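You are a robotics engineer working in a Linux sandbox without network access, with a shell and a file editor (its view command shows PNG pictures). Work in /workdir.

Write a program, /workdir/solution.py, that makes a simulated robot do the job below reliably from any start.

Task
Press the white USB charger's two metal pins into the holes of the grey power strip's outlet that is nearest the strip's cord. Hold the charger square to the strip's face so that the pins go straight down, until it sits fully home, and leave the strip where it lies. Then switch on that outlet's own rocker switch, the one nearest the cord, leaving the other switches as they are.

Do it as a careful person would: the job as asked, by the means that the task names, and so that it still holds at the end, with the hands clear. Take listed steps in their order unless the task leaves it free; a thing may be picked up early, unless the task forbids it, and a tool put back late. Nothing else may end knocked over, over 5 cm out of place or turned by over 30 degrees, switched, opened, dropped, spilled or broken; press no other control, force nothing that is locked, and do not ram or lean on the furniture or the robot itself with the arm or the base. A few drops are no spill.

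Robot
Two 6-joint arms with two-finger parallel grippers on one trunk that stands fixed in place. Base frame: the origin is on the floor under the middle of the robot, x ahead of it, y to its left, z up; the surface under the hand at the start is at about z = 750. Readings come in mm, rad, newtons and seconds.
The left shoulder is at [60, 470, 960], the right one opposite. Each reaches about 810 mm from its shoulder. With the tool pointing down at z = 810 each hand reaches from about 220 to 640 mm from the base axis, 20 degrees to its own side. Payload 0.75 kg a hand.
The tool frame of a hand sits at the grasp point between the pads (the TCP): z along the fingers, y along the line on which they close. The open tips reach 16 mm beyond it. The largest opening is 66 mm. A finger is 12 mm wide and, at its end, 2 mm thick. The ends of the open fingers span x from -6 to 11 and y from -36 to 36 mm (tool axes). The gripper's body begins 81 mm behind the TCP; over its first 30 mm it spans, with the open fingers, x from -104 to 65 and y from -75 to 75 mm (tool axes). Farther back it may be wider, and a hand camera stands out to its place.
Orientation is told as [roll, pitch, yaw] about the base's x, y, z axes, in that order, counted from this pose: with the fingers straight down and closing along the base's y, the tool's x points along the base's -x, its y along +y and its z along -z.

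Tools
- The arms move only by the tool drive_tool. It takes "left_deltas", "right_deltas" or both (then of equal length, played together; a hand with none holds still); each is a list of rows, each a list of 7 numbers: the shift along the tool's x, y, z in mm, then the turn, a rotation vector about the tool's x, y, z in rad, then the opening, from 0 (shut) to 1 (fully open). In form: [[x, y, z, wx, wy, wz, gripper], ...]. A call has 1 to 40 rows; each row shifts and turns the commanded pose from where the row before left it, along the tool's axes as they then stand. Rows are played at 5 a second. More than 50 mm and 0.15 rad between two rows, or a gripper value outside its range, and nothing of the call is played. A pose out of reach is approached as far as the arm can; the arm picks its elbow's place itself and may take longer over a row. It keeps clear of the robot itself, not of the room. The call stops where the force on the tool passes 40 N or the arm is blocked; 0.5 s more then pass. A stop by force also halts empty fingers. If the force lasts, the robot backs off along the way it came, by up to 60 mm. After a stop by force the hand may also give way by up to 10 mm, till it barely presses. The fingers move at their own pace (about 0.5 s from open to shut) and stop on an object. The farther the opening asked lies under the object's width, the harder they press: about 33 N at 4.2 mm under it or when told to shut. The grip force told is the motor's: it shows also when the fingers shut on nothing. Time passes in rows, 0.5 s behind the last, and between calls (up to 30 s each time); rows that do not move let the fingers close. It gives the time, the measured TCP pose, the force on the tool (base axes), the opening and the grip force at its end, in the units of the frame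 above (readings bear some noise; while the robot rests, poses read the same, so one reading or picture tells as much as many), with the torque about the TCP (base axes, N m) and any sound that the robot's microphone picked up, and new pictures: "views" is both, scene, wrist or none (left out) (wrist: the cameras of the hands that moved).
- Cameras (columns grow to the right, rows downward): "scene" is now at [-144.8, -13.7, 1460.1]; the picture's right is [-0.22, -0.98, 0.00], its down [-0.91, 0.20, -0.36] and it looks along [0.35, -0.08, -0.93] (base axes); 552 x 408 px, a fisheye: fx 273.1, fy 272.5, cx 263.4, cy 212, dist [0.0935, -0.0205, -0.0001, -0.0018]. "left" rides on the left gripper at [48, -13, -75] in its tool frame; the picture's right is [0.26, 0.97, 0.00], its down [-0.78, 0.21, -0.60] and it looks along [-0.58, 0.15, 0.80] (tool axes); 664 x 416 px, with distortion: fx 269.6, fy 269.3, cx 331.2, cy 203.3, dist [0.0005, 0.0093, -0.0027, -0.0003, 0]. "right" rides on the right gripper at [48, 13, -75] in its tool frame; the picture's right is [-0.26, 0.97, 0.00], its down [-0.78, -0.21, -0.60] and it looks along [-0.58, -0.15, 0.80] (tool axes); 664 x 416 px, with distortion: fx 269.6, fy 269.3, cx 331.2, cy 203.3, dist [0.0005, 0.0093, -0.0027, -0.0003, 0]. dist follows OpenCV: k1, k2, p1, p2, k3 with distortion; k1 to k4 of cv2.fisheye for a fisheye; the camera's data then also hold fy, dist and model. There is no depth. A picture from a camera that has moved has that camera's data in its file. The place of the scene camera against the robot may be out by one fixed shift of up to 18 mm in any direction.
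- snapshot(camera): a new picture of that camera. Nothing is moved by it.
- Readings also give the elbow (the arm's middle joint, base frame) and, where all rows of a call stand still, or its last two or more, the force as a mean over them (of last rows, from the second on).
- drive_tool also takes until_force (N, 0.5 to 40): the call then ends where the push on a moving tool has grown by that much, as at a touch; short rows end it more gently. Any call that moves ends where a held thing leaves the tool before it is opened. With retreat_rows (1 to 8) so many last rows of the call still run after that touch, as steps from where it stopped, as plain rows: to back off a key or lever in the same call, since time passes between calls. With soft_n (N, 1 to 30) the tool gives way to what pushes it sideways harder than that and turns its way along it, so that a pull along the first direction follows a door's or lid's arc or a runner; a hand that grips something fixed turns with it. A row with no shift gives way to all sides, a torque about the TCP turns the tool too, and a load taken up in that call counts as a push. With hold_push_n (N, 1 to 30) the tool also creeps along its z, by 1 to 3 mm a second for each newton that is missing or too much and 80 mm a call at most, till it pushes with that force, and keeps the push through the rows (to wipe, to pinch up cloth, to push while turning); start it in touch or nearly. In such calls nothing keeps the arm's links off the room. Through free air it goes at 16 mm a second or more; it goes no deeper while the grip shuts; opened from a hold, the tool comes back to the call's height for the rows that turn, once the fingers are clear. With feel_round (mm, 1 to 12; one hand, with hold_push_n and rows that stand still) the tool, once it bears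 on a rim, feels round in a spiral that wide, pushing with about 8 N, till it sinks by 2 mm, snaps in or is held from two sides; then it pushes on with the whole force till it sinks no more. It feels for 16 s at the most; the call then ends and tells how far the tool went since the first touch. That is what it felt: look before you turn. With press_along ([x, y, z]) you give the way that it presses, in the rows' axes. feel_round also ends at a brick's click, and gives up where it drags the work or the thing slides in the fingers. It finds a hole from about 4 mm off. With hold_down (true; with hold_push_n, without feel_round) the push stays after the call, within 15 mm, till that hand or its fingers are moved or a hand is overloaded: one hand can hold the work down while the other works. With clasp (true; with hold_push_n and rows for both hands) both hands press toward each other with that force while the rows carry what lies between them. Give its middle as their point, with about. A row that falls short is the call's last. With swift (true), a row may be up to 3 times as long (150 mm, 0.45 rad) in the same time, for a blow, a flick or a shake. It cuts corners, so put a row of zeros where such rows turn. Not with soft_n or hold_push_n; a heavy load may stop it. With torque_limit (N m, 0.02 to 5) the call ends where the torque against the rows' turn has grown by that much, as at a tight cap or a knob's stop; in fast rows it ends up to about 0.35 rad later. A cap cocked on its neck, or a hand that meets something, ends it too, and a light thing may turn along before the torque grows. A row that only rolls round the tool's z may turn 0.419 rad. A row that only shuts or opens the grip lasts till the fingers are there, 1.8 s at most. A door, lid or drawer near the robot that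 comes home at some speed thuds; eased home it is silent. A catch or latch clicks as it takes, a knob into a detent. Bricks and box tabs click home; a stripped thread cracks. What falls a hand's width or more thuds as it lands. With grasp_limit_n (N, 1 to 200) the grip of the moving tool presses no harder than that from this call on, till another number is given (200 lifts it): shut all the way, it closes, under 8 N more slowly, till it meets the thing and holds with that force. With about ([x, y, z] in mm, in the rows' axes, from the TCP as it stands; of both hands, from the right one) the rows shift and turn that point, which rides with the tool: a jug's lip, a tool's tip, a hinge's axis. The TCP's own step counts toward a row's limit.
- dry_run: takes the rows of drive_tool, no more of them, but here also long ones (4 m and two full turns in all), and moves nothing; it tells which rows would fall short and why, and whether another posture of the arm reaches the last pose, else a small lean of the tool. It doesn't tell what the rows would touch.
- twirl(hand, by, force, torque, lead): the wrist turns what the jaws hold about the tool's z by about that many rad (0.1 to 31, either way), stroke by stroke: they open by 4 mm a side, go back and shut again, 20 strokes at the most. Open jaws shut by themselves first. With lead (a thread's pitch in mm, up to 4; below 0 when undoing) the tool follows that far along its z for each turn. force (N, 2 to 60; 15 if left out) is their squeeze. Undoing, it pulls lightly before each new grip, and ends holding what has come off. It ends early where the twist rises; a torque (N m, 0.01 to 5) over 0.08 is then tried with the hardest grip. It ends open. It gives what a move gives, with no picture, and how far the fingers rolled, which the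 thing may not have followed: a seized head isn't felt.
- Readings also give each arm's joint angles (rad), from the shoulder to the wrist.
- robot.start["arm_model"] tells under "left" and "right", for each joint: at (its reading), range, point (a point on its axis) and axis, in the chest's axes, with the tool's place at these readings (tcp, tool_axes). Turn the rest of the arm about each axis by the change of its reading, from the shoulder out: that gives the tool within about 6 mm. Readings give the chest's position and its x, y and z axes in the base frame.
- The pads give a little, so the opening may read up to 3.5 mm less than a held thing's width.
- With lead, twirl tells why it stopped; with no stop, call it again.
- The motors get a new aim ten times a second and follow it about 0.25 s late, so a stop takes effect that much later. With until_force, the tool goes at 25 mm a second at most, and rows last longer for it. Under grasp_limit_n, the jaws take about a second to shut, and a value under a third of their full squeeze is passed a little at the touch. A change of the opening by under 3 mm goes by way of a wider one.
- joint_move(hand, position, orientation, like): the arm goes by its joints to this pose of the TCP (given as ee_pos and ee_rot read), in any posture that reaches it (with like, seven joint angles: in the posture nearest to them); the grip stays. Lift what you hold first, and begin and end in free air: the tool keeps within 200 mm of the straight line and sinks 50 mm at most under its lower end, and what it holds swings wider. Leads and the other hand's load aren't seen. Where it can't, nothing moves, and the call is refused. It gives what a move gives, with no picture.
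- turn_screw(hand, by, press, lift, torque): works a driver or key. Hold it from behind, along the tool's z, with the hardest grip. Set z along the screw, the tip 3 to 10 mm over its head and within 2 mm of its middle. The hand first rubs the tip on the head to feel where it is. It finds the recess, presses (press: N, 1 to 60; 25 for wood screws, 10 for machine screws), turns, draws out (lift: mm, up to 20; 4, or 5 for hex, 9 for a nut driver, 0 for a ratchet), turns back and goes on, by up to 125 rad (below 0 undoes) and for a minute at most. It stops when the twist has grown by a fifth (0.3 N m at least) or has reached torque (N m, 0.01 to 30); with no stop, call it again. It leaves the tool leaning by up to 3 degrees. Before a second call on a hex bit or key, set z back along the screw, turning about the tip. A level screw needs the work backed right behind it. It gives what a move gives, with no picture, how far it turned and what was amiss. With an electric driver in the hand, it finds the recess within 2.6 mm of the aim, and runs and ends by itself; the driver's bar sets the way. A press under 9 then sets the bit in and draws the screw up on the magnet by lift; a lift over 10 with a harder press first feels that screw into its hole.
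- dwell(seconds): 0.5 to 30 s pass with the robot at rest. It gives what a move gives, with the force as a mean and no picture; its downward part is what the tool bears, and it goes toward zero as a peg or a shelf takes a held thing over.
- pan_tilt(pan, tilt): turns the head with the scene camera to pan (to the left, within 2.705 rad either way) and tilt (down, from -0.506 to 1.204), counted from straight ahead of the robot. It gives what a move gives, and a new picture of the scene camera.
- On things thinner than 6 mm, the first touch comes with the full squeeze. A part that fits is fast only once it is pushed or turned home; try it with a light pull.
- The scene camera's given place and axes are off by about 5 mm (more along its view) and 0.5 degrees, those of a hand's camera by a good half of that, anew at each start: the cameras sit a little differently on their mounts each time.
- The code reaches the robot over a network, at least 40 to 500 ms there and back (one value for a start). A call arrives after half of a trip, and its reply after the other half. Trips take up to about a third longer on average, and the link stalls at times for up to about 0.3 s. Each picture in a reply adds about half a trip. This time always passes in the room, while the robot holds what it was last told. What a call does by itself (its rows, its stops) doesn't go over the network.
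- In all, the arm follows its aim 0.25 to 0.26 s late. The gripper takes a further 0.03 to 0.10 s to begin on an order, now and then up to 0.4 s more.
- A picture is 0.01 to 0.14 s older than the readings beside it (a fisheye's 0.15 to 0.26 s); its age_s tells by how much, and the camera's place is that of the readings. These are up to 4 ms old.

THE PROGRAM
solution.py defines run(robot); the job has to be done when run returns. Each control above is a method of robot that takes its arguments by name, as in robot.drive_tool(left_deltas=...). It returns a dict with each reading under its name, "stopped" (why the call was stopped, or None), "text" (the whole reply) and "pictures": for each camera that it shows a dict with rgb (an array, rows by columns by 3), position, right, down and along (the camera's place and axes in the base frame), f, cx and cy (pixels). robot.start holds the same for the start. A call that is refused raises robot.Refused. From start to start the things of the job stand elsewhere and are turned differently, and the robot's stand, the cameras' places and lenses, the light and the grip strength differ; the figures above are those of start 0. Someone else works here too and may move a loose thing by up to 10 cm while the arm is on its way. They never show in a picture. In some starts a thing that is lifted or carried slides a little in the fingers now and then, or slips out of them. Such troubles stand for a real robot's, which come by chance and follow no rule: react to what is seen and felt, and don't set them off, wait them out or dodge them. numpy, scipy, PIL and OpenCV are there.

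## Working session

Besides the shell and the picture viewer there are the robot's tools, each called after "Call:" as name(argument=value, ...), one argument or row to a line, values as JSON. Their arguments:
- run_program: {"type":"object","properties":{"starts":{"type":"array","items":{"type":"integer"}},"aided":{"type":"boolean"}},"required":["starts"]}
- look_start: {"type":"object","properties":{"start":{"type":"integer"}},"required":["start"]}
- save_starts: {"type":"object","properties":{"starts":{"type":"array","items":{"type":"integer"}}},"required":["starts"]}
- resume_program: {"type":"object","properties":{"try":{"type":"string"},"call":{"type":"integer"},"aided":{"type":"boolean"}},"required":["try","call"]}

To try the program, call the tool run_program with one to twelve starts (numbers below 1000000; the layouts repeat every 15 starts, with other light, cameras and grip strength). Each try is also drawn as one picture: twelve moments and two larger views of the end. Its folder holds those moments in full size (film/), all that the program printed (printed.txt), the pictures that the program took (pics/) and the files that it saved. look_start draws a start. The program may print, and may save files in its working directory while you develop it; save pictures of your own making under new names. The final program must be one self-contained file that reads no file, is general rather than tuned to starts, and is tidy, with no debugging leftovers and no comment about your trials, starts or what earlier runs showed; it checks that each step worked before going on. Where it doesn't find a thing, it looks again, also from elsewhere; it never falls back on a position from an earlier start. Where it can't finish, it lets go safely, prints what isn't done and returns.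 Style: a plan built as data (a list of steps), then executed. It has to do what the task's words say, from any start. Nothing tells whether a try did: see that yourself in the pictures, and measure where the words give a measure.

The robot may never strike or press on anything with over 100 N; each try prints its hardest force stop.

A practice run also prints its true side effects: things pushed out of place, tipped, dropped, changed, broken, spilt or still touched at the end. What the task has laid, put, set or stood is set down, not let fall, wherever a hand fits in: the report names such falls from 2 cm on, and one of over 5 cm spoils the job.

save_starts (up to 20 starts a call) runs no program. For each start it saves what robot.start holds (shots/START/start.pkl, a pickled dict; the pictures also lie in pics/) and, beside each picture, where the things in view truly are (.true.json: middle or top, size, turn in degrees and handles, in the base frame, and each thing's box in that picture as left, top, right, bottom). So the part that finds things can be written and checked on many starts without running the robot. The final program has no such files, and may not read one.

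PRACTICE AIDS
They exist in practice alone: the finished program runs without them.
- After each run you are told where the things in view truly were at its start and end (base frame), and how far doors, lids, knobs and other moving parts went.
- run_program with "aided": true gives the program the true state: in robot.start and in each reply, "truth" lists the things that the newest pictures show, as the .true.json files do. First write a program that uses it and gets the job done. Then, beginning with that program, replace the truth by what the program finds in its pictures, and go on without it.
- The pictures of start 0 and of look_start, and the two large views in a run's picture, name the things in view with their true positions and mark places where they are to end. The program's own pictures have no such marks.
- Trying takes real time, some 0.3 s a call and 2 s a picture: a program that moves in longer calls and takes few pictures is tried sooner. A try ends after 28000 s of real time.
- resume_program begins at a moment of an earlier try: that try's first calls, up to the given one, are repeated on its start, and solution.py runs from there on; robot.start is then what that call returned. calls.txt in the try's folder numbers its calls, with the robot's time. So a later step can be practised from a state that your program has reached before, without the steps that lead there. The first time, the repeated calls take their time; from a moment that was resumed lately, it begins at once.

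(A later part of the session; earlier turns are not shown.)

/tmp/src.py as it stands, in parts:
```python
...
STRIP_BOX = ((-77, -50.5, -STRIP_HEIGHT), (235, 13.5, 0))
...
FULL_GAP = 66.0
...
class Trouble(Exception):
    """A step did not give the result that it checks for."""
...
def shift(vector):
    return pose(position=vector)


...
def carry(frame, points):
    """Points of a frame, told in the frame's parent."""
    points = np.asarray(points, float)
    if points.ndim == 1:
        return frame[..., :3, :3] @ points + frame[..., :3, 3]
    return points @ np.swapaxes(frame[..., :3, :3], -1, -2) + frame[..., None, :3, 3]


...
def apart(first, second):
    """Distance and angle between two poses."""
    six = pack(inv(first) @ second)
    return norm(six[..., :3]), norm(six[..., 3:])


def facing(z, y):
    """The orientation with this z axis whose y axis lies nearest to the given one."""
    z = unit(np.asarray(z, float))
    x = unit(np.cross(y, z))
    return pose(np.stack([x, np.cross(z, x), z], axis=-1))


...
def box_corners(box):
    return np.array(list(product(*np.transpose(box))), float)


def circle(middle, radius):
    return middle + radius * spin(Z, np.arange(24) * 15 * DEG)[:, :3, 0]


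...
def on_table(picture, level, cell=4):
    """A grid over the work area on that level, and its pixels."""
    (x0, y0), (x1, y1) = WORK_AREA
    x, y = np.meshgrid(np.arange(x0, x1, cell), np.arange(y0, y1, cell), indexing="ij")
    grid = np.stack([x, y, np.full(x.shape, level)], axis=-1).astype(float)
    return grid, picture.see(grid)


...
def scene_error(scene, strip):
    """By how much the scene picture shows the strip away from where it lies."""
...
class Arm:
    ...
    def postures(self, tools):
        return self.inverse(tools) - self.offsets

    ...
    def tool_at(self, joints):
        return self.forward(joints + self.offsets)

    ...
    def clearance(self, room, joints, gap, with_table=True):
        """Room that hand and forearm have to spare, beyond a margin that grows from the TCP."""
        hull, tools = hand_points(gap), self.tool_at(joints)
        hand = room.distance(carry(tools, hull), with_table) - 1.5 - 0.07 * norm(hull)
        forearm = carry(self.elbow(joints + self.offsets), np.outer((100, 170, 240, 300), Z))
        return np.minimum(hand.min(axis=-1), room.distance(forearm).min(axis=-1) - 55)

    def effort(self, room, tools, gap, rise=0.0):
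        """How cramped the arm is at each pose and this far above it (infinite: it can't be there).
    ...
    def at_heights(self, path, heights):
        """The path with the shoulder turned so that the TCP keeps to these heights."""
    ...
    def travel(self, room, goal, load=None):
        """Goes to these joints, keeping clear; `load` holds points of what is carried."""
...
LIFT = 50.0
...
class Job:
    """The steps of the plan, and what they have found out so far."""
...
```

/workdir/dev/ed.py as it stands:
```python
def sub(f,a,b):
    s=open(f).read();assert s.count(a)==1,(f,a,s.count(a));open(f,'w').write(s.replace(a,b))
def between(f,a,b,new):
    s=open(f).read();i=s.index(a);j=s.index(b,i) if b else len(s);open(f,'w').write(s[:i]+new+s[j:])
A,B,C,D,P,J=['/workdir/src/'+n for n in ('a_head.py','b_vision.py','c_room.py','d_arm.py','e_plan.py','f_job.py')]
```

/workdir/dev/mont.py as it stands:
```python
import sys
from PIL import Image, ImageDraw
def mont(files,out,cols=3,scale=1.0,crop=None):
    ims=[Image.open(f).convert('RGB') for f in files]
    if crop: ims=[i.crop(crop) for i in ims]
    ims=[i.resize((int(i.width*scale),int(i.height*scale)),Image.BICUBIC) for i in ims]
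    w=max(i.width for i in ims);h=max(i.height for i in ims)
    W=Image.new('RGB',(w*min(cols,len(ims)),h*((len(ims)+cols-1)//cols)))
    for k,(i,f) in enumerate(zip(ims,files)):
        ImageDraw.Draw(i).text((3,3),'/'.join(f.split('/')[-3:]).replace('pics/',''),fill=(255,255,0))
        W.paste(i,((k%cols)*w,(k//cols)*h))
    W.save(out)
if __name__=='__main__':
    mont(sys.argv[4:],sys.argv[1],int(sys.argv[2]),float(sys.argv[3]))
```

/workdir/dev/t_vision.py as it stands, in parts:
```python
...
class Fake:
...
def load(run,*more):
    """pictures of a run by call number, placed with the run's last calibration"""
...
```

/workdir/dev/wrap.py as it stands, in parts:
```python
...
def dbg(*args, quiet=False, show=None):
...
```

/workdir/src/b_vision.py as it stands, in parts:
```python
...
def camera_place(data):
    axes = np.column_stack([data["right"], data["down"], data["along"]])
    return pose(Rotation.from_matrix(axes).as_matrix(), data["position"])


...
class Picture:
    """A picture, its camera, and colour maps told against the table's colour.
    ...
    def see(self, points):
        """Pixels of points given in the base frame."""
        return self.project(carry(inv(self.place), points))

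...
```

```bash
cd /workdir; cat > dev/t23.py <<'E'
exec(open('/workdir/dev/t_vision.py').read())
def state(run,call):
    L=pickle.load(open(f'/workdir/runs/{run}/log.pkl','rb'))
    st=pickle.load(open(f'/workdir/runs/{run}/state_{call:03d}.pkl','rb'))
    job=Job(Fake(L[0][3]))
    vars(job.room).update(st['room'])
    for a,o in zip(job.arms,st['arms']): vars(a).update(o)
    def un(x):
        if isinstance(x,tuple) and len(x) and isinstance(x[0],str):
            return job.arms[x[1]=='right'] if x[0]=='ARM' else globals()[x[1]](*[un(v) for v in x[2]])
        return [un(v) for v in x] if isinstance(x,list) else x
    vars(job).update({k:un(v) for k,v in st['job'].items()})
    return job,L
def show_room(job,L,call,out,k=2.5):
    data=[r for n,name,kw,r in L if name=='pan_tilt' and n<=call][-1]['pictures']['scene']
    scene=Picture(data,camera_place(data));e=scene_error(scene,job.room.strip);scene.place=shift(-e)@scene.place
    im=cv2.resize(np.clip(scene.rgb*1.2,0,255).astype(np.uint8)[...,::-1],None,fx=k,fy=k,interpolation=cv2.INTER_CUBIC)
    grid,px=on_table(scene,job.room.table)
    for (h,d),col in zip(job.room.clutter,[(0,255,0),(0,255,255),(0,0,255)]):
        col={4:(0,255,0),40:(0,255,255),145:(0,0,255)}[h]
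        for p in px[d==0]: cv2.circle(im,tuple(int(v) for v in (p+.5)*k),1,col,-1)
    for p in scene.see(carry(job.room.strip,box_corners(STRIP_BOX))): cv2.circle(im,tuple(int(v) for v in (p+.5)*k),2,(255,0,255),-1)
    cv2.imwrite(out,im);print('scene error',e)
    return scene
if __name__=='__main__' and len(sys.argv)>2:
    job,L=state(sys.argv[1],int(sys.argv[2]));show_room(job,L,int(sys.argv[2]),'/tmp/m.png')
E
python3 dev/t23.py 014_start44 82
```

```text
scene error [-10   4   0]
```

View /tmp/m.png

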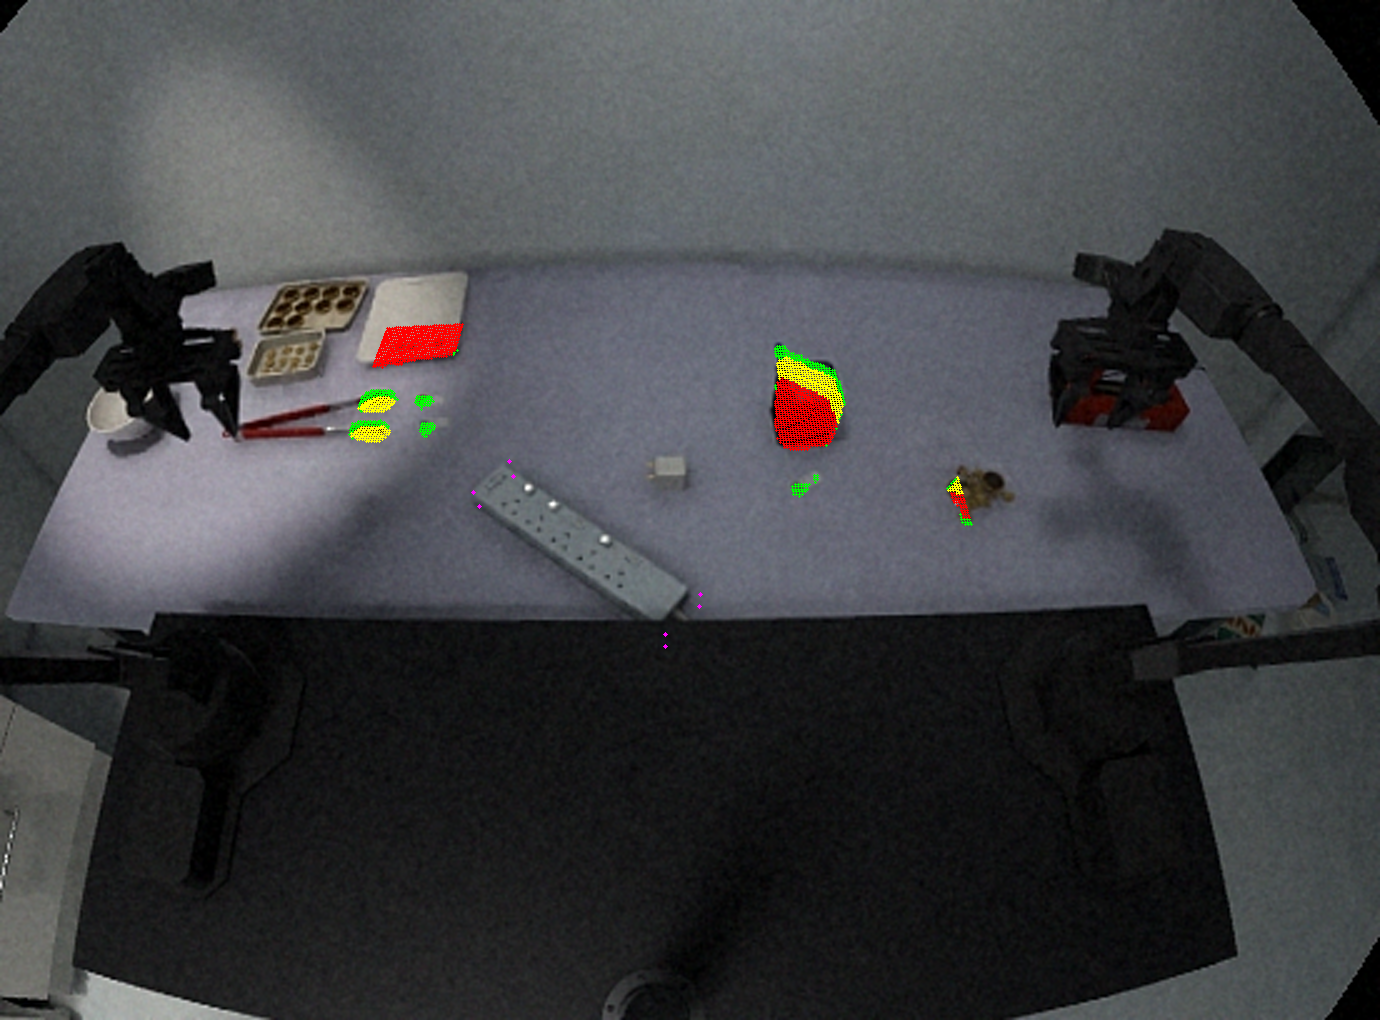

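```bash
cd /workdir; cat > dev/t24.py <<'E'
import sys;sys.argv=sys.argv[:1]
exec(open('/workdir/dev/t23.py').read())
def profile(arm,room,goal,load=None):
    ends = np.array([arm.joints, goal]);print('ends',ends,arm.tool_at(ends)[:,:3,3])
    levels = arm.tool_at(ends)[:, 2, 3]
    share = np.linspace(0, 1, 161)
    for rise in (None, 0, 50, 120, 230):
        if rise is None: along, heights = share, np.interp(share, (0, 1), levels)
        else:
            along = np.interp(share, (0.2, 0.8), (0, 1));top = levels.max() + rise
            heights = np.interp(share, (0, 0.2, 0.8, 1), (levels[0], top, top, levels[1]))
        path = arm.at_heights(ends[0] + np.outer(along, ends[1] - ends[0]), heights)
        spare = arm.clearance(room, path, max(arm.gap, arm.opening * FULL_GAP))
        print(rise,spare[:32:3].round(),spare[32:128:12].round(),spare[130::3].round())
job,L=state('014_start44',82)
arm,hold,_=job.move
e,j=arm.effort(job.room,(job.charger@hold.tool)[None],hold.gap,LIFT);print(e,arm.clearance(job.room,arm.postures(job.charger@hold.tool),hold.gap))
profile(arm,job.room,j[0])
job,L=state('014_start44',212);arm=job.move.arm
profile(arm,job.room,arm.postures(shift((300, -450 * arm.sign, 1035)) @ facing(-Z, Y))[0])
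E
python3 dev/t24.py;  grep -v "glide\|travel\|  way\|press \|sighted" runs/014_start31/debug.txt | cut -c1-220 | head -30
```

```text
[0.77] [5.88 5.88]
ends [[ 0.91  0.76  1.08 -0.05  1.08  0.54]
 [ 0.71  0.67  1.53  0.92  0.64  1.61]] [[426.47 -21.67 859.05]
 [421.58 -32.83 826.19]]
None [49. 47. 46. 44. 43. 42. 41. 39. 38. 37. 36.] [35. 32. 28. 26. 26. 18.  7.  5.] [-8. -8. -5. -4. -5. -1.  3.  7. 11. 15. 19.]
0 [49. 49. 49. 49. 49. 49. 49. 49. 49. 49. 49.] [49. 44. 41. 39. 36. 21. 17. -2.] [15. 15. 15. 15. 18. 19. 19. 19. 19. 19. 19.]
50 [49. 53. 57. 62. 66. 71. 75. 80. 84. 89. 94.] [97. 92. 89. 87. 69. 47. 38. 23.] [17. 16. 16. 16. 16. 15. 15. 15. 19. 19. 19.]
120 [ 49.  59.  70.  81.  92. 103. 114. 124. 130. 135. 140.] [143. 145. 140. 136. 128. 104.  87.  80.] [59. 47. 37. 27. 20. 16. 16. 16. 15. 19. 19.]
230 [ 49.  69.  90. 111. 128. 138. 147. 159. 168. 183. 197.] [208. 210. 214. 213. 211. 201. 180. 165.] [146. 124. 103.  82.  62.  43.  26.  16.  16.  15.  19.]
ends [[ 0.72  0.7   1.45  0.74  0.69  1.78]
 [ 0.08 -0.39  2.05  0.02  1.46  0.06]] [[ 425.09  -31.74  824.04]
 [ 300.   -450.   1035.  ]]
None [ 15.   7.   3.  -1.  -7. -11. -15. -15. -15.  -9.  -3.] [  1.  15.  13.  22.  41.  65.  95. 129.] [176. 183. 188. 195. 202. 207. 211. 215. 215. 215. 215.]
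0 [ 15.  11.  15.  18.  24.  36.  48.  64.  81.  97. 114.] [124. 135. 130. 123. 134. 152. 181. 223.] [215. 215. 215. 215. 215. 215. 215. 215. 215. 215. 215.]
50 [ 15.  11.  16.  21.  35.  51.  70.  92. 112. 133. 153.] [167. 177. 174. 169. 179. 205. 231. 263.] [247. 244. 240. 237. 234. 231. 227. 224. 221. 218. 215.]
120 [ 15.  12.  18.  32.  52.  77. 104. 130. 156. 182. 206.] [222. 237. 239. 237. 251. 278. 312. 308.] [296. 287. 278. 270. 262. 254. 246. 238. 230. 222. 215.]
230 [ 15.  15.  26.  52.  87. 121. 156. 189. 222. 257. 292.] [316. 338. 355. 361. 380. 370. 327. 212.] [ 35. 176. 257. 302. 310. 292. 275. 260. 244. 229. 215.]
[0] == find the strip
[9] strip 12 [334.47 -37.97 786.97] False
[11] strip 15 [344.85 -45.53 777.51] False
[11] == calibrate the arms
[43] calibrated 12 misfit 1.70 strip [341.25 -28.68 781.68] -0.87
[43] left [-0.19  0.01 -0.02 -1.12  0.54  1.74] [-0.06 -2.65 -6.02 -0.02  0.15  0.07]
[43] right [ 0.98  0.31  0.01 -0.65 -2.87 -1.09] [-3.15  0.15  0.01  0.16 -0.13 -0.06]
[43] == find the charger
[51] charger [ 366.92 -109.32  767.87] up [0.   1.   0.01] pins [-0.07 -1.   -0.01] scene [ 363.81 -103.65  767.68]
[51] == lay the charger handy
[51] move right [ 0.01  0.26 -0.96] 58.00 0.00 (array([300.  ,  60.  , 767.66]), array([-0.26, -0.97, -0.  ]))
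[55] near look 0.98 0.85 [ 0.35  1.66 -0.48  1.69 -0.15 -0.12]
[58] near look 0.90 0.77 [ 0.14 -0.43  0.18 -0.29  0.02  0.07]
[62] grip 31.10 0.76 0.93 [ 0.15 -8.49  1.81  3.24 -0.36 -0.8 ]
[62] TROUBLE no clear way for the right arm
[62] == find the strip
[66] grip 31.10 0.77 0.98 [ 0.16 -8.59  1.85  3.31 -0.17  0.17]
[81] strip 12 [341.31 -29.14 781.81] True
[81] == calibrate the arms
[81] == find the charger
[88] charger [ 368.48 -108.65  767.78] up [ 0.01  1.   -0.02] pins [-0.09 -1.    0.02] scene [ 363.46 -108.08  767.68]
[88] == lay the charger handy
[88] move right [ 0.01  0.24 -0.97] 58.00 0.00 (array([330.  ,  60.  , 767.66]), array([-0., -1., -0.]))
[92] near look 0.90 0.80 [ 0.23  0.04 -0.25 -0.98  0.37  0.18]
[94] near look 0.85 1.00 [ 0.22 -0.62  0.07 -0.77 -0.2  -0.36]
[100] grip 31.10 0.88 0.98 [ 0.13 -0.   -1.23 -0.39 -0.36 -0.02]
[102] grip 31.10 0.91 1.00 [ 0.01  0.39 -1.1   0.39 -0.19 -0.49]
[116] charger [332.46  59.53 766.71] up [0.01 1.   0.01] pins [-0.   -1.   -0.01] scene [329.98  58.39 767.68]
[116] move left [-0.01 -0.64 -0.77] 58.00 0.07 None
[116] == take the charger
```

```bash
cd /workdir; python3 - <<'E'
exec(open('dev/ed.py').read())
between(D,'''        """The lowest clear way to these joints''','''    def travel(''','''        """The lowest roomy way to these joints, else the roomiest clear one; joints for each row."""
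        ends = np.array([self.joints, goal])
        levels = self.tool_at(ends)[:, 2, 3]
        share, best, most = np.linspace(0, 1, 161), None, -np.inf
        for rise in (None, 0, 25, 50, 80, 120, 170, 230):
            if rise is None:
                along, heights = share, np.interp(share, (0, 1), levels)
            else:
                along = np.interp(share, (0.2, 0.8), (0, 1))
                top = levels.max() + rise
                heights = np.interp(share, (0, 0.2, 0.8, 1), (levels[0], top, top, levels[1]))
            path = self.at_heights(ends[0] + np.outer(along, ends[1] - ends[0]), heights)
            tools = self.tool_at(path)
            spare = self.clearance(room, path, max(self.gap, self.opening * FULL_GAP))
            if load is not None:
                spare = np.minimum(spare, room.distance(carry(tools, load)).min(axis=1))
            distance, angle = apart(tools[:-1], tools[1:])
            swing = abs(np.diff(path, axis=0)).max(axis=1)
            time = np.cumsum([0, *np.maximum(distance / 28, np.maximum(angle, swing) / 0.11)])
            growing = np.minimum(spare[0] + 3 * time, spare[-1] + 3 * (time[-1] - time))
            surplus = min(np.min(spare - np.minimum(growing - 3, 18)), 0)
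            if surplus > most + 1 and np.all(spare > np.minimum(growing - 9, 3)):
                ticks = np.linspace(0, time[-1], int(time[-1] * 1.25) + 3)
                best = np.column_stack([np.interp(ticks, time, joint) for joint in path.T])
                most = surplus
                dbg("     way", self.name, rise, "spare", spare.min(), surplus, "to", goal, quiet=True)  # DEV
                if surplus == 0:
                    break
        if best is None:
            raise Trouble(f"no clear way for the {self.name} arm")
        return best

''')
E
awk -F'[][]' '$2>=66 && $2<=100' runs/014_start37/debug.txt | cut -c1-200; cat dev/t10.py
```

```text
[69]      travel left [ 1.15  3.42 -9.  ]
[69] == steer the pins over the holes
[70] grip 30.80 0.93 1.00 [0.66 1.04 0.04 0.58 0.18 0.23]
[70] outlet 11 [ 0.45 -0.79  0.81  0.09  0.11  0.01]
[70]    tips [ 2.59  5.4  15.25] [1.62 0.09 0.69]
[71]      glide left [ 2.18  1.68 -3.68] 0.55 dq [ -4.51   9.78  -2.47   6.85   0.34 -10.83] lag [ 7.01  4.22 -7.53 -2.85 -4.34  7.83]
[72]      glide left [-1.59  1.18 -5.08] 0.81 dq [  2.9   10.71   1.82   7.83  -0.95 -16.13] lag [  4.26 -22.71   5.18 -14.69   2.12  14.63]
[73]      glide left [-1.09  0.74 -3.36] 0.81 dq [-0.36  6.24 -0.39 -7.67  3.43 -4.15] lag [  0.03 -29.72  -7.15  -7.25  -3.56  14.98]
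[74]      glide left [ 0.21  0.2  -1.98] 0.33 dq [-0.03  4.84 -2.14  1.45  2.58 -4.41] lag [  1.81 -34.56   0.77  -4.37  -6.92  11.67]
[75] grip 30.80 0.90 1.00 [0.66 1.   0.03 0.54 0.2  0.1 ]
[75] outlet 10 [-0.14  0.02  1.06 -0.06  0.12 -0.06]
[75]    tips [ 0.83 -0.25 10.58] [ 0.18 -0.15 -0.18]
[76]      glide left [ 0.39 -0.64  1.94] 0.22 dq [ 2.29 -5.26 -1.19  6.85  5.24 -4.91] lag [  1.97   8.92   6.37 -11.22 -12.46  12.74]
[77]      glide left [-1.18 -0.39 -1.52] 0.57 dq [ -1.44   5.94   0.35 -13.2   -8.72   3.36] lag [ 0.9   2.98  6.02 -2.02 -3.73  9.53]
[78]      glide left [ 0.89  0.91 -0.95] 0.66 dq [-0.99 -0.53 -1.96  2.71 10.86  4.74] lag [ 4.39  3.52 -5.18 -0.73 -8.32  8.  ]
[79]      glide left [ 0.79 -0.99  0.95] 0.40 dq [ 0.44 -0.34 -3.24  1.92  0.78  5.46] lag [  3.95   3.86   9.26  -6.65 -14.1   11.14]
[80]      glide left [-0.64  0.7  -0.56] 0.68 dq [ 2.3  -0.2   3.2   9.23 -0.76  4.63] lag [  0.56 -13.25   6.57 -15.88  -9.67  12.7 ]
[81]      glide left [-1.55 -0.76  1.06] 0.48 dq [ 1.54 -1.35  2.88 -5.68 -8.09  4.95] lag [ -0.64 -11.96  -8.06 -10.44  -3.88  11.55]
[82]      glide left [ 1.22 -0.26  1.25] 0.67 dq [-1.64  0.11  0.07  4.2  -7.74  3.76] lag [ 1.01  3.75 -8.65 -8.32 -0.58 13.06]
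[83] grip 30.80 0.92 1.00 [ 0.63  1.1   0.04  0.5   0.13 -0.16]
[83] outlet 10 [-0.14  0.04  1.15 -0.01  0.13  0.07]
[83]    tips [ 1.1  -1.1   4.14] [-0.37  0.2   0.29]
[84]      glide left [-0.1  -0.52  0.65] 0.24 dq [-0.35 -0.12 -0.09 -3.51 -3.75  3.23] lag [  4.3  -12.86   6.66  -5.5    3.47  12.01]
[85] grip 30.80 0.90 0.97 [ 0.62  1.16  0.01  0.7   0.16 -0.24]
[85] outlet 10 [-0.44  0.57  1.4   0.08  0.18 -0.07]
[85]    tips [-0.49 -0.14  3.42] [ 0.04  0.12 -0.17]
[85] == set the pins into the holes
[86]      press 0 [-0.26 -0.5  14.82] [-2.4, 5.7, 7.7] []
[87]      press 0 [-0.36 -1.03 13.71] [-3.4, 6.1, 10.1] []
[88]      press 0 [-0.1  -1.35 12.71] [-6.2, 7.2, 11.3] []
[89]      press 0 [-0.09 -1.73 12.6 ] [-1.8, 3.7, 11.4] []
[90]      press 1.50 [-0.42 -1.31 10.41] [-4.2, 3.6, 8.2] []
[91]      press 1.50 [-0.18 -1.53  9.61] [-1.8, 0.8, 13.0] []
[92]      press 1.50 [-0.12 -1.58  9.31] [-1.8, 2.1, 14.1] []
[93]      press 3.00 [-0.4  -1.45  8.7 ] [-2.9, -0.2, 14.3] []
[94]      press 6.00 [-0.19 -1.6   8.29] [1.0, -1.6, 19.9] []
[95] grip 30.80 0.55 0.00 [ 0.4   0.79 -0.53  0.72  0.02 -0.22]
[97]      glide left [-2.44  3.37 -7.09] 2.08 dq [  0.89   9.24   5.16   0.16   8.93 -29.83] lag [  1.76 -39.31   1.5  -12.49  -5.46  10.88]
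[97] TROUBLE the pins did not find the holes
[97] == steer the pins over the holes
[98] grip 30.80 0.72 0.03 [ 1.16 -2.46 -1.43 -9.15 -1.24  3.44]
[98] slid 2.08 9.85 [-7.24 88.11 41.5 ] [1.6 inf]
[98] TROUBLE the strip is not seen where it was
[98] == find the strip
[100]      glide left [-2.03 -0.84 -3.99] 2.26 dq [  5.37   9.82  -2.56   1.77   2.33 -37.52] lag [ -2.72 -49.13  -3.29 -14.26  -7.78  12.17]
[100]      way left 25 spare 23.02 to [ 1.1   0.67  1.57 -0.55  0.37 -2.42]
import pickle,glob,sys,numpy as np
for d in sorted(sum((glob.glob(f'/workdir/runs/{p}*') for p in sys.argv[1:]),[])):
    L=pickle.load(open(d+'/log.pkl','rb'))
    last={};out=[]
    for n,name,kw,r in L:
        for t in r.get('truth') or []:
            k=t['name']
            if not ('harger' in k or k=='power strip'): continue
            c=np.array(t.get('centre',t.get('top',[0,0,0])),float)
            if k in last and np.linalg.norm(c-last[k][1])>4 and len([o for o in out if k in o])<1:
                out.append(f"{k}: call {last[k][0]}->{n} {last[k][1]} -> {c}")
            last[k]=(n,c)
    print(d.split('/')[-1],out)
print(sorted({t['name'] for n,name,kw,r in L for t in r.get('truth') or []}))
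```

```bash
cd /workdir; python3 - <<'E'
import sys;sys.path.insert(0,'dev')
from mont import mont
import re
for s in (34,40,30):
    print(s,[l[:90] for l in open(f'runs/014_start{s}/debug.txt') if re.search(r'\] grip \S+ 0\.[567]',l)])
print([l[:90] for l in open(f'runs/014_start35/debug.txt') if 'before poke' in l])
E
awk -F'[][]' '$2>=100' runs/014_start35/debug.txt | grep -v "travel\|  way" | cut -c1-170
```

```text
34 ['[103] grip 31.00 0.67 0.50 [  0.58 -19.85  -2.32 -20.44  -0.89  -1.09]\n', '[108] grip 31.00 0.73 0.38 [  0.43 -20.3   -2.56 -20.33  -0.76  -1.41]\n']
40 ['[127] grip 31.00 0.62 0.00 [-0.03 -0.6   1.52  1.    0.12 -0.89]\n']
30 ['[68] grip 31.00 0.76 0.00 [ -1.11 -53.49  11.29 -82.83   1.65  -1.01]\n']
['[145] before poke 0.66 [ 0.16 -1.14  0.  ]\n']
[101] == steer the pins over the holes
[102] grip 30.90 0.91 1.00 [ 0.12 -0.2   1.16  0.87  0.74  1.2 ]
[102] outlet 11 [ 0.18 -0.22 -0.    0.08 -0.1   0.09]
[102]    tips [ 0.5   3.91 16.55] [2.2  0.9  1.05]
[103]      glide left [ 0.93  2.72 -4.57] 1.27 dq [ -2.41   5.57  -4.09 -26.12  17.04  17.45] lag [ -0.23   6.39  11.39  30.89 -21.84 -21.41]
[104]      glide left [ 0.02  0.71 -2.06] 0.23 dq [-1.96  5.15  0.83  4.1  -3.97 -3.48] lag [  4.46 -22.88  10.56  24.62 -17.86 -17.92]
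[105] grip 30.90 0.89 1.00 [ 0.11 -0.19  1.12  0.86  0.73  0.93]
[105] outlet 10 [-0.11  0.34 -0.07  0.16 -0.09  0.02]
[105]    tips [0.07 0.53 8.96] [-0.02  0.18 -0.21]
[106]      glide left [1.18 0.5  0.69] 0.35 dq [-0.34 -2.33 -0.37  4.    5.48 -5.01] lag [  4.95   8.73   0.86  20.61 -10.78 -12.91]
[107]      glide left [ 0.5  -0.11 -0.46] 0.19 dq [ 0.03  2.22 -0.38  9.02 -1.17 -6.65] lag [  2.01   6.51   0.61  11.59 -16.69   1.17]
[108]      glide left [-0.01  0.18 -0.86] 0.25 dq [ 0.6   1.32 -0.85 -1.49  3.29 -0.83] lag [  1.8    5.19   1.12  10.77 -19.99  -6.48]
[109] grip 30.90 0.87 0.89 [ 0.1  -0.03  1.11  1.1   0.69  0.84]
[109] outlet 9 [ 0.04 -0.18 -0.05 -0.01 -0.08 -0.04]
[109]    tips [0.03 0.54 2.12] [ 0.45 -0.17 -0.14]
[109] == set the pins into the holes
[110]      press 0 [-0.73  0.45 13.24] [1.3, -3.7, 5.5] []
[111]      press 0 [ 0.57 -1.57 12.58] [-8.4, 7.8, 8.5] []
[112]      press 1.50 [ 0.13 -0.8  11.4 ] [-0.3, 0.0, 6.6] []
[113]      press 1.50 [-0.09 -0.78 10.29] [-2.2, 1.5, 6.6] []
[114]      press 1.50 [ 0.08 -0.89  9.87] [-3.1, 2.7, 12.1] []
[115]      press 3.00 [-0.25 -0.28  7.66] [-2.2, 2.4, 9.4] []
[116]      press 3.00 [ 0.06 -0.48  6.85] [-8.8, 7.7, 14.2] []
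[117]      press 3.00 [ 0.14 -0.67  6.62] [-4.1, 0.1, 10.9] []
[118]      press 6.00 [ 0.24 -0.83  5.6 ] [-5.4, 4.0, 17.8] []
[119]      press 6.00 [ 0.21 -0.77  5.51] [-5.2, 2.8, 19.9] []
[120] grip 30.90 0.87 0.00 [0.07 0.01 1.16 1.11 0.67 0.85]
[120]    depth [ 0.07 -0.89 -8.45]
[120] == press the charger in
[121]      press 6 [ 0.41 -1.12  5.34] [-5.2, 4.4, 20.4] []
[122]      press 9 [ 0.38 -1.25  4.94] [0.9, -2.7, 19.5] []
[123]      press 12 [-1.09  1.22  1.08] [8.9, -11.1, 20.0] ['heard: snap']
[124]      press 12 [-0.9   1.12  0.86] [-5.4, 3.8, 29.6] []
[125]      press 14 [-0.83  1.12  0.76] [-3.7, 3.2, 29.6] []
[126] grip 30.70 0.88 0.00 [0.15 0.06 1.44 1.1  0.65 0.83]
[126]    depth [ -0.22   1.36 -12.96]
[129]      glide left [-1.07 -0.87 -3.04] 0.70 dq [ -0.83   9.67  -3.35 -10.1   -8.58  -0.24] lag [  3.19 -33.44   0.62  18.04  -2.2   -9.37]
[129] == see that it sits fully home
[137] lamp 129.91 120.27
[137] inspect 11 [-0.3   1.61 -0.02  0.06 -0.06 -0.44] 0.94 [-0.07 -0.35 -0.29] False
[137] == switch the outlet on
[137] poke right 3.57 lean 20.00 [ 0.98 -0.09  0.17  0.19  0.28 -0.94] [-5.83  1.07 16.  ]
[144]      glide right [ 0.48 -1.13 -0.17] 0.85 dq [-1.59 -1.01  1.98 -0.45  1.45 13.29] lag [-1.18 -0.74  7.71  9.97 -9.32 -1.71]
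[145] before poke 0.66 [ 0.16 -1.14  0.  ]
[146]      glide right [ 0.24 -0.88 -0.59] 0.19 dq [-1.06  0.51  0.37 -0.54  2.28 -1.75] lag [  3.04  -1.25   7.35  10.52 -11.6   -6.05]
[147]      press 0.00 [0.59 0.36 4.67] [4.5, 4.6, 5.9] []
[148]      press 0.00 [ 0.43 -0.19  3.46] [-7.5, -10.0, 3.5] []
[149]      press 0.00 [0.26 0.32 1.94] [-8.3, -10.7, 3.8] []
[150]      press 0.00 [0.67 0.   0.24] [-10.2, -13.6, 2.6] []
[151]      press 0.00 [ 0.6  -0.54  0.23] [8.9, 11.9, 0.1] []
[152]      press 1.50 [ 0.37  0.08 -0.66] [4.9, 5.2, 5.1] []
[153]      press 1.50 [-0.19 -0.43 -0.6 ] [15.9, 23.9, -5.4] []
[154]      press 3.00 [-0.56 -2.41 -3.14] [-10.3, -13.2, 4.2] []
[155]      press 3.00 [-0.44 -1.14 -2.34] [0.3, 0.7, -3.2] ['heard: click']
[156]      press 6.00 [-0.72 -1.85 -3.16] [15.1, 19.6, -0.1] []
[157]      press 6.00 [-0.51 -2.05 -3.17] [-5.5, -6.5, 8.0] []
[157] poked [  4.14 -39.91  -1.17]
[159]      glide right [-2.56  1.22 -0.55] 1.08 dq [  0.78  -1.95   7.06  15.16  -6.6  -23.1 ] lag [  0.22 -43.47 -10.94   4.09   4.27   1.95]
[166] lamp 241.66 116.33
[166] inspect 11 [-4.6  -2.68  0.45  0.15 -0.01  0.1 ] 0.86 [-0.07 -0.32 -0.37] True
[166] == withdraw the hands
```

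```bash
cd /workdir; python3 - <<'E'
import sys;sys.path.insert(0,'dev')
from mont import mont
mont(['runs/014_start35/seen_145.jpg','runs/014_start37/seen_095.jpg','runs/014_start40/seen_127.jpg','runs/014_start34/seen_103.jpg'],'/tmp/m.png',2,1.0,(250,40,1100,620))
E
head -12 runs/014_start35/debug.txt | grep -v "way\|travel"; grep "left \[\|right \[" runs/014_start35/debug.txt | grep -v "glide\|travel"
```

```text
[0] == find the strip
[9] strip 15 [366.03  80.49 777.66] False
[9] == calibrate the arms
[40] left [-1.42 -0.13  0.1   1.91  1.35 -1.74] [ 1.3   2.21 -0.64  0.11  0.07  0.07]
[40] right [ 2.49  0.37 -0.61 -4.67 -2.53 -2.41] [ 0.92  0.33 -0.48  0.01  0.08 -0.01]
[47] move right [ 0.22 -0.12 -0.97] 58.00 0.00 (array([ 330.  , -150.  ,  769.12]), array([ 0.5 , -0.87, -0.  ]))
[75] move left [ 0.32 -0.55 -0.77] 58.00 0.07 None
```

View /tmp/m.png

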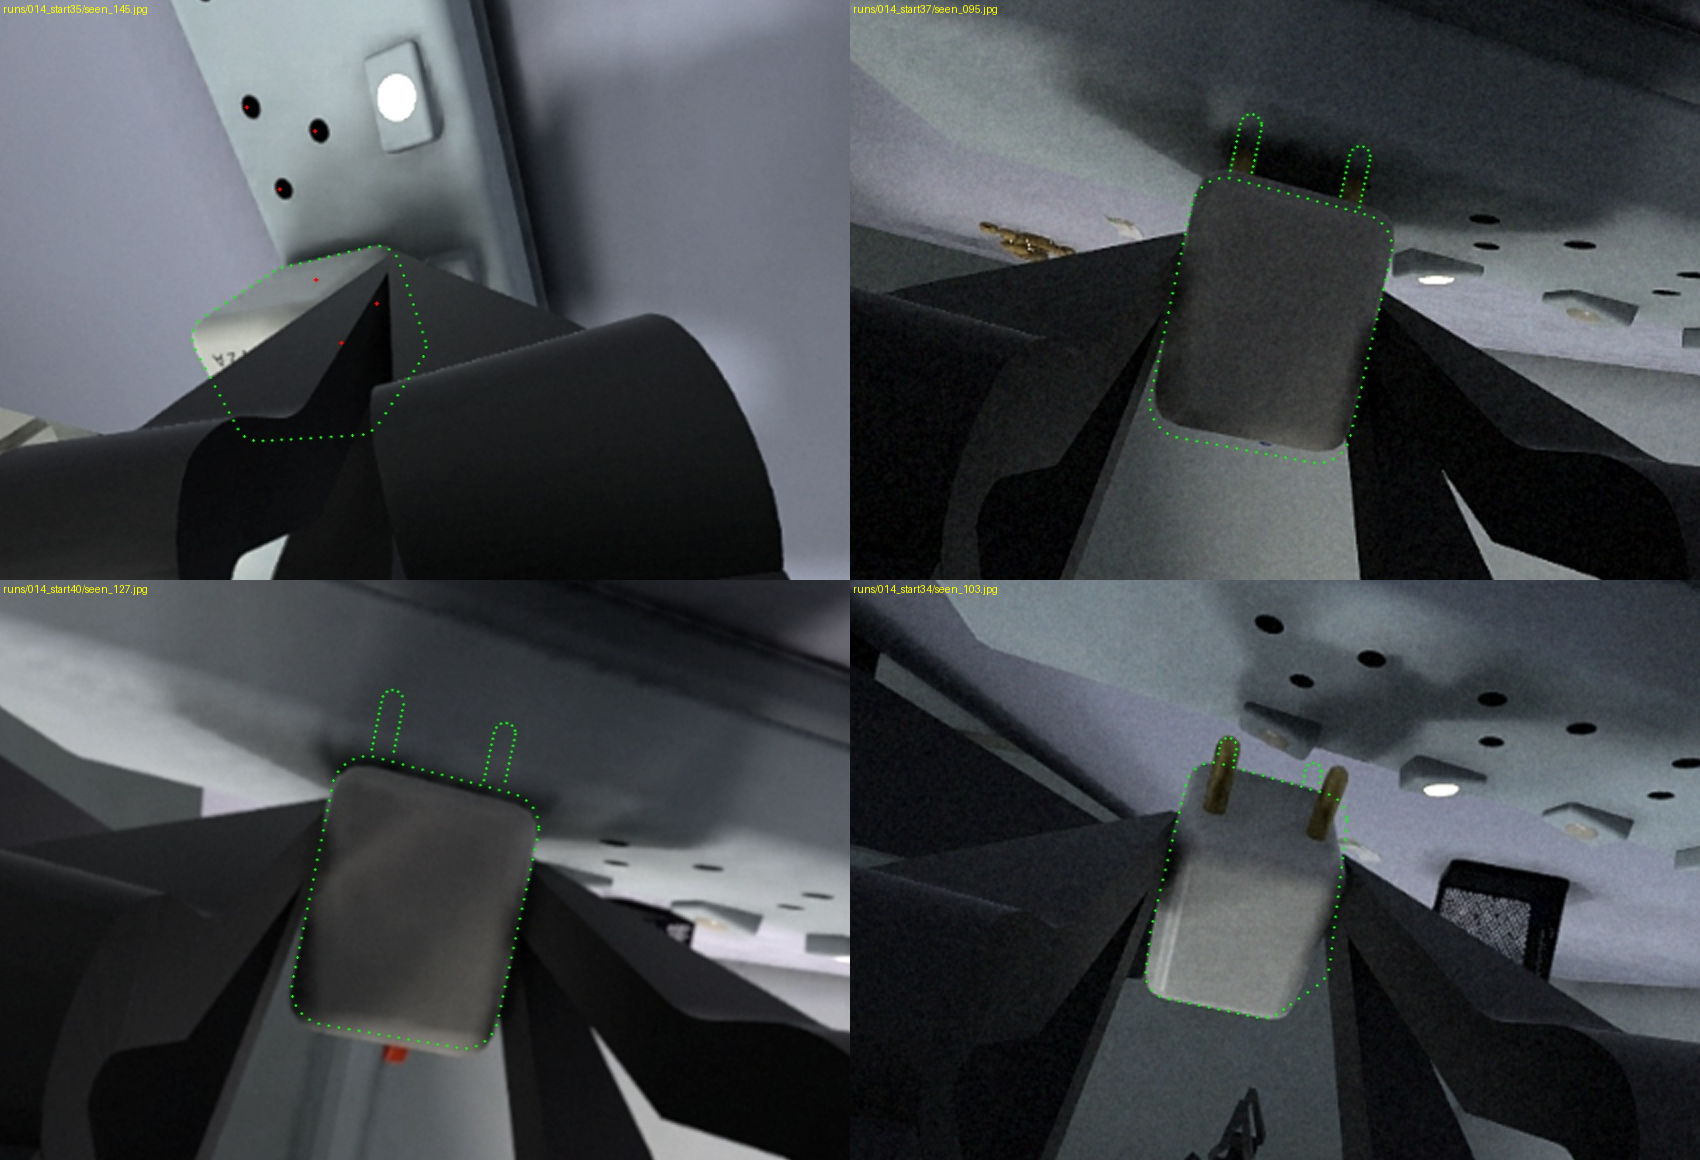

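```bash
cd /workdir; grep "grip\|slid\|move\|charger \[\|TROUB" runs/014_start30/debug.txt | cut -c1-200; grep "grip\|slid\|move\|charger \[\|TROUB" runs/014_start34/debug.txt | cut -c1-200 | head -20; python3 - <<'E'
import sys;sys.path.insert(0,'dev')
from mont import mont
d='runs/014_start30/'
import re
ks=[int(re.match(r'\[(\d+)',l)[1]) for l in open(d+'debug.txt') if re.search(r'\] grip ',l)][:9]
mont([d+f'seen_{k:03d}.jpg' for k in ks],'/tmp/m.png',3,0.9,(380,100,1000,640))
E
```

```text
[49] charger [534.22 -41.3  766.48] up [0.   1.   0.01] pins [ 0.95  0.3  -0.01] scene [545.54 -37.07 768.71]
[49] move right [ 0.67  0.21 -0.71] 58.00 0.27 None
[64] grip 31.00 0.83 0.00 [ -0.26 -34.11  -2.93 -45.85   0.37  -0.92]
[64] slid 20.69 45.86 [ 10.47  58.02 121.14] [0.47 8.47]
[64] TROUBLE the charger has slid too far in the fingers
[68] grip 31.00 0.76 0.00 [ -1.11 -53.49  11.29 -82.83   1.65  -1.01]
[94] charger [552.53 -42.25 766.71] up [-0.    1.    0.01] pins [ 0.99  0.17 -0.01] scene [561.38 -41.91 768.71]
[94] move right [ 0.69  0.12 -0.72] 58.00 0.77 None
[107] grip 31.00 0.81 1.00 [-0.26 -4.29  2.28 29.52  0.88 -0.34]
[107] slid 15.14 29.53 [ 11.82 103.31 -15.11] [inf inf]
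[107] TROUBLE the charger has slid too far in the fingers
[111] grip 31.00 0.82 1.00 [-0.28 -4.34  2.26 29.41  0.77 -0.09]
[136] charger [559.69 -38.54 766.89] up [0.   1.   0.03] pins [ 0.99  0.16 -0.03] scene [567.39 -38.26 768.71]
[136] move right [ 0.74  0.12 -0.66] 58.00 1.03 None
[147] grip 31.00 0.87 1.00 [-0.15 -0.11  0.68  0.75 -0.75  1.06]
[150] grip 31.00 0.88 1.00 [-0.08 -0.02  1.43  9.4   0.1  -0.04]
[150] slid 3.79 9.40 [12.28 97.52 30.95] [ inf 9.99]
[150] TROUBLE the charger has slid too far in the fingers
[155] grip 31.00 0.92 1.00 [-0.21 -0.97  1.67 17.31 -0.21  0.64]
[180] charger [561.74 -37.15 766.35] up [-0.    1.    0.02] pins [ 0.99  0.17 -0.02] scene [570.27 -38.36 768.71]
[180] move right [ 0.68  0.12 -0.72] 58.00 1.48 None
[193] grip 31.00 0.87 1.00 [-0.39  0.63  0.3   1.29  0.52  1.23]
[196] grip 31.00 0.87 1.00 [-0.11  0.75 -0.57  4.28  0.28 -0.1 ]
[196] slid 1.09 4.29 [12.11 95.06 33.47] [6.06 9.33]
[199] grip 31.00 0.89 0.90 [-0.11  0.76 -0.58  4.3   0.24  0.12]
[199] slid 1.10 4.30 [12.5  95.01 33.45] [5.75 9.32]
[204] grip 31.00 0.89 0.92 [-0.12  0.84 -0.58  4.38  0.25 -0.49]
[204] slid 1.06 4.41 [11.5  95.12 33.31] [5.29 9.32]
[214] grip 31.00 0.90 0.00 [-0.1   0.9  -0.58  4.37  0.28 -0.51]
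[220] grip 31.00 0.83 0.00 [-0.06  0.93 -0.44  4.38  0.35 -0.52]
[46] charger [501.21 -34.89 768.96] up [ 0.01  1.   -0.02] pins [-0.99 -0.1   0.02] scene [499.04 -29.92 769.58]
[46] move right [ 0.69  0.08 -0.72] 58.00 0.00 (array([300.  , -90.  , 769.57]), array([-0., -1., -0.]))
[58] grip 31.00 0.86 0.76 [-0.23 -0.41 -0.66 -0.1   0.14 -1.36]
[63] grip 31.00 0.90 1.00 [-0.27 -0.47 -0.63 -0.45  0.1  -1.38]
[86] charger [300.41 -88.87 768.39] up [ 0.01  1.   -0.01] pins [-0.01 -1.    0.01] scene [301.22 -85.66 769.58]
[86] move left [-0.01 -0.58 -0.81] 58.00 0.40 None
[100] grip 31.00 0.91 1.00 [0.33 0.73 0.76 0.12 0.22 0.09]
[103] grip 31.00 0.67 0.50 [  0.58 -19.85  -2.32 -20.44  -0.89  -1.09]
[103] slid 12.73 20.49 [-12.57  95.09  65.66] [0.7  8.78]
[103] TROUBLE the charger has slid too far in the fingers
[108] grip 31.00 0.73 0.38 [  0.43 -20.3   -2.56 -20.33  -0.76  -1.41]
[128] charger [ 300.99 -110.56  768.78] up [0.   1.   0.01] pins [ 0.   -1.   -0.01] scene [ 306.92 -104.39  769.58]
[128] move left [-0.   -0.64 -0.77] 58.00 0.28 None
[145] grip 31.00 0.89 1.00 [ 0.43 -1.06  0.66 -0.48 -0.63 -0.51]
[148] grip 31.00 0.88 1.00 [ 0.3  -0.61 -1.61  4.72 -0.29  0.48]
[148] slid 2.96 4.75 [-10.09  94.99  27.77] [0.97 9.26]
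[152] grip 31.00 0.89 1.00 [ 0.3  -0.59 -1.61  4.68 -0.31  0.43]
[152] slid 2.93 4.71 [-10.16  94.94  27.84] [0.97 9.26]
[155] grip 31.00 0.84 1.00 [ 0.29 -0.52 -1.6   4.61 -0.33  0.06]
[155] slid 2.83 4.62 [-10.75  94.76  27.96] [0.98 9.27]
```

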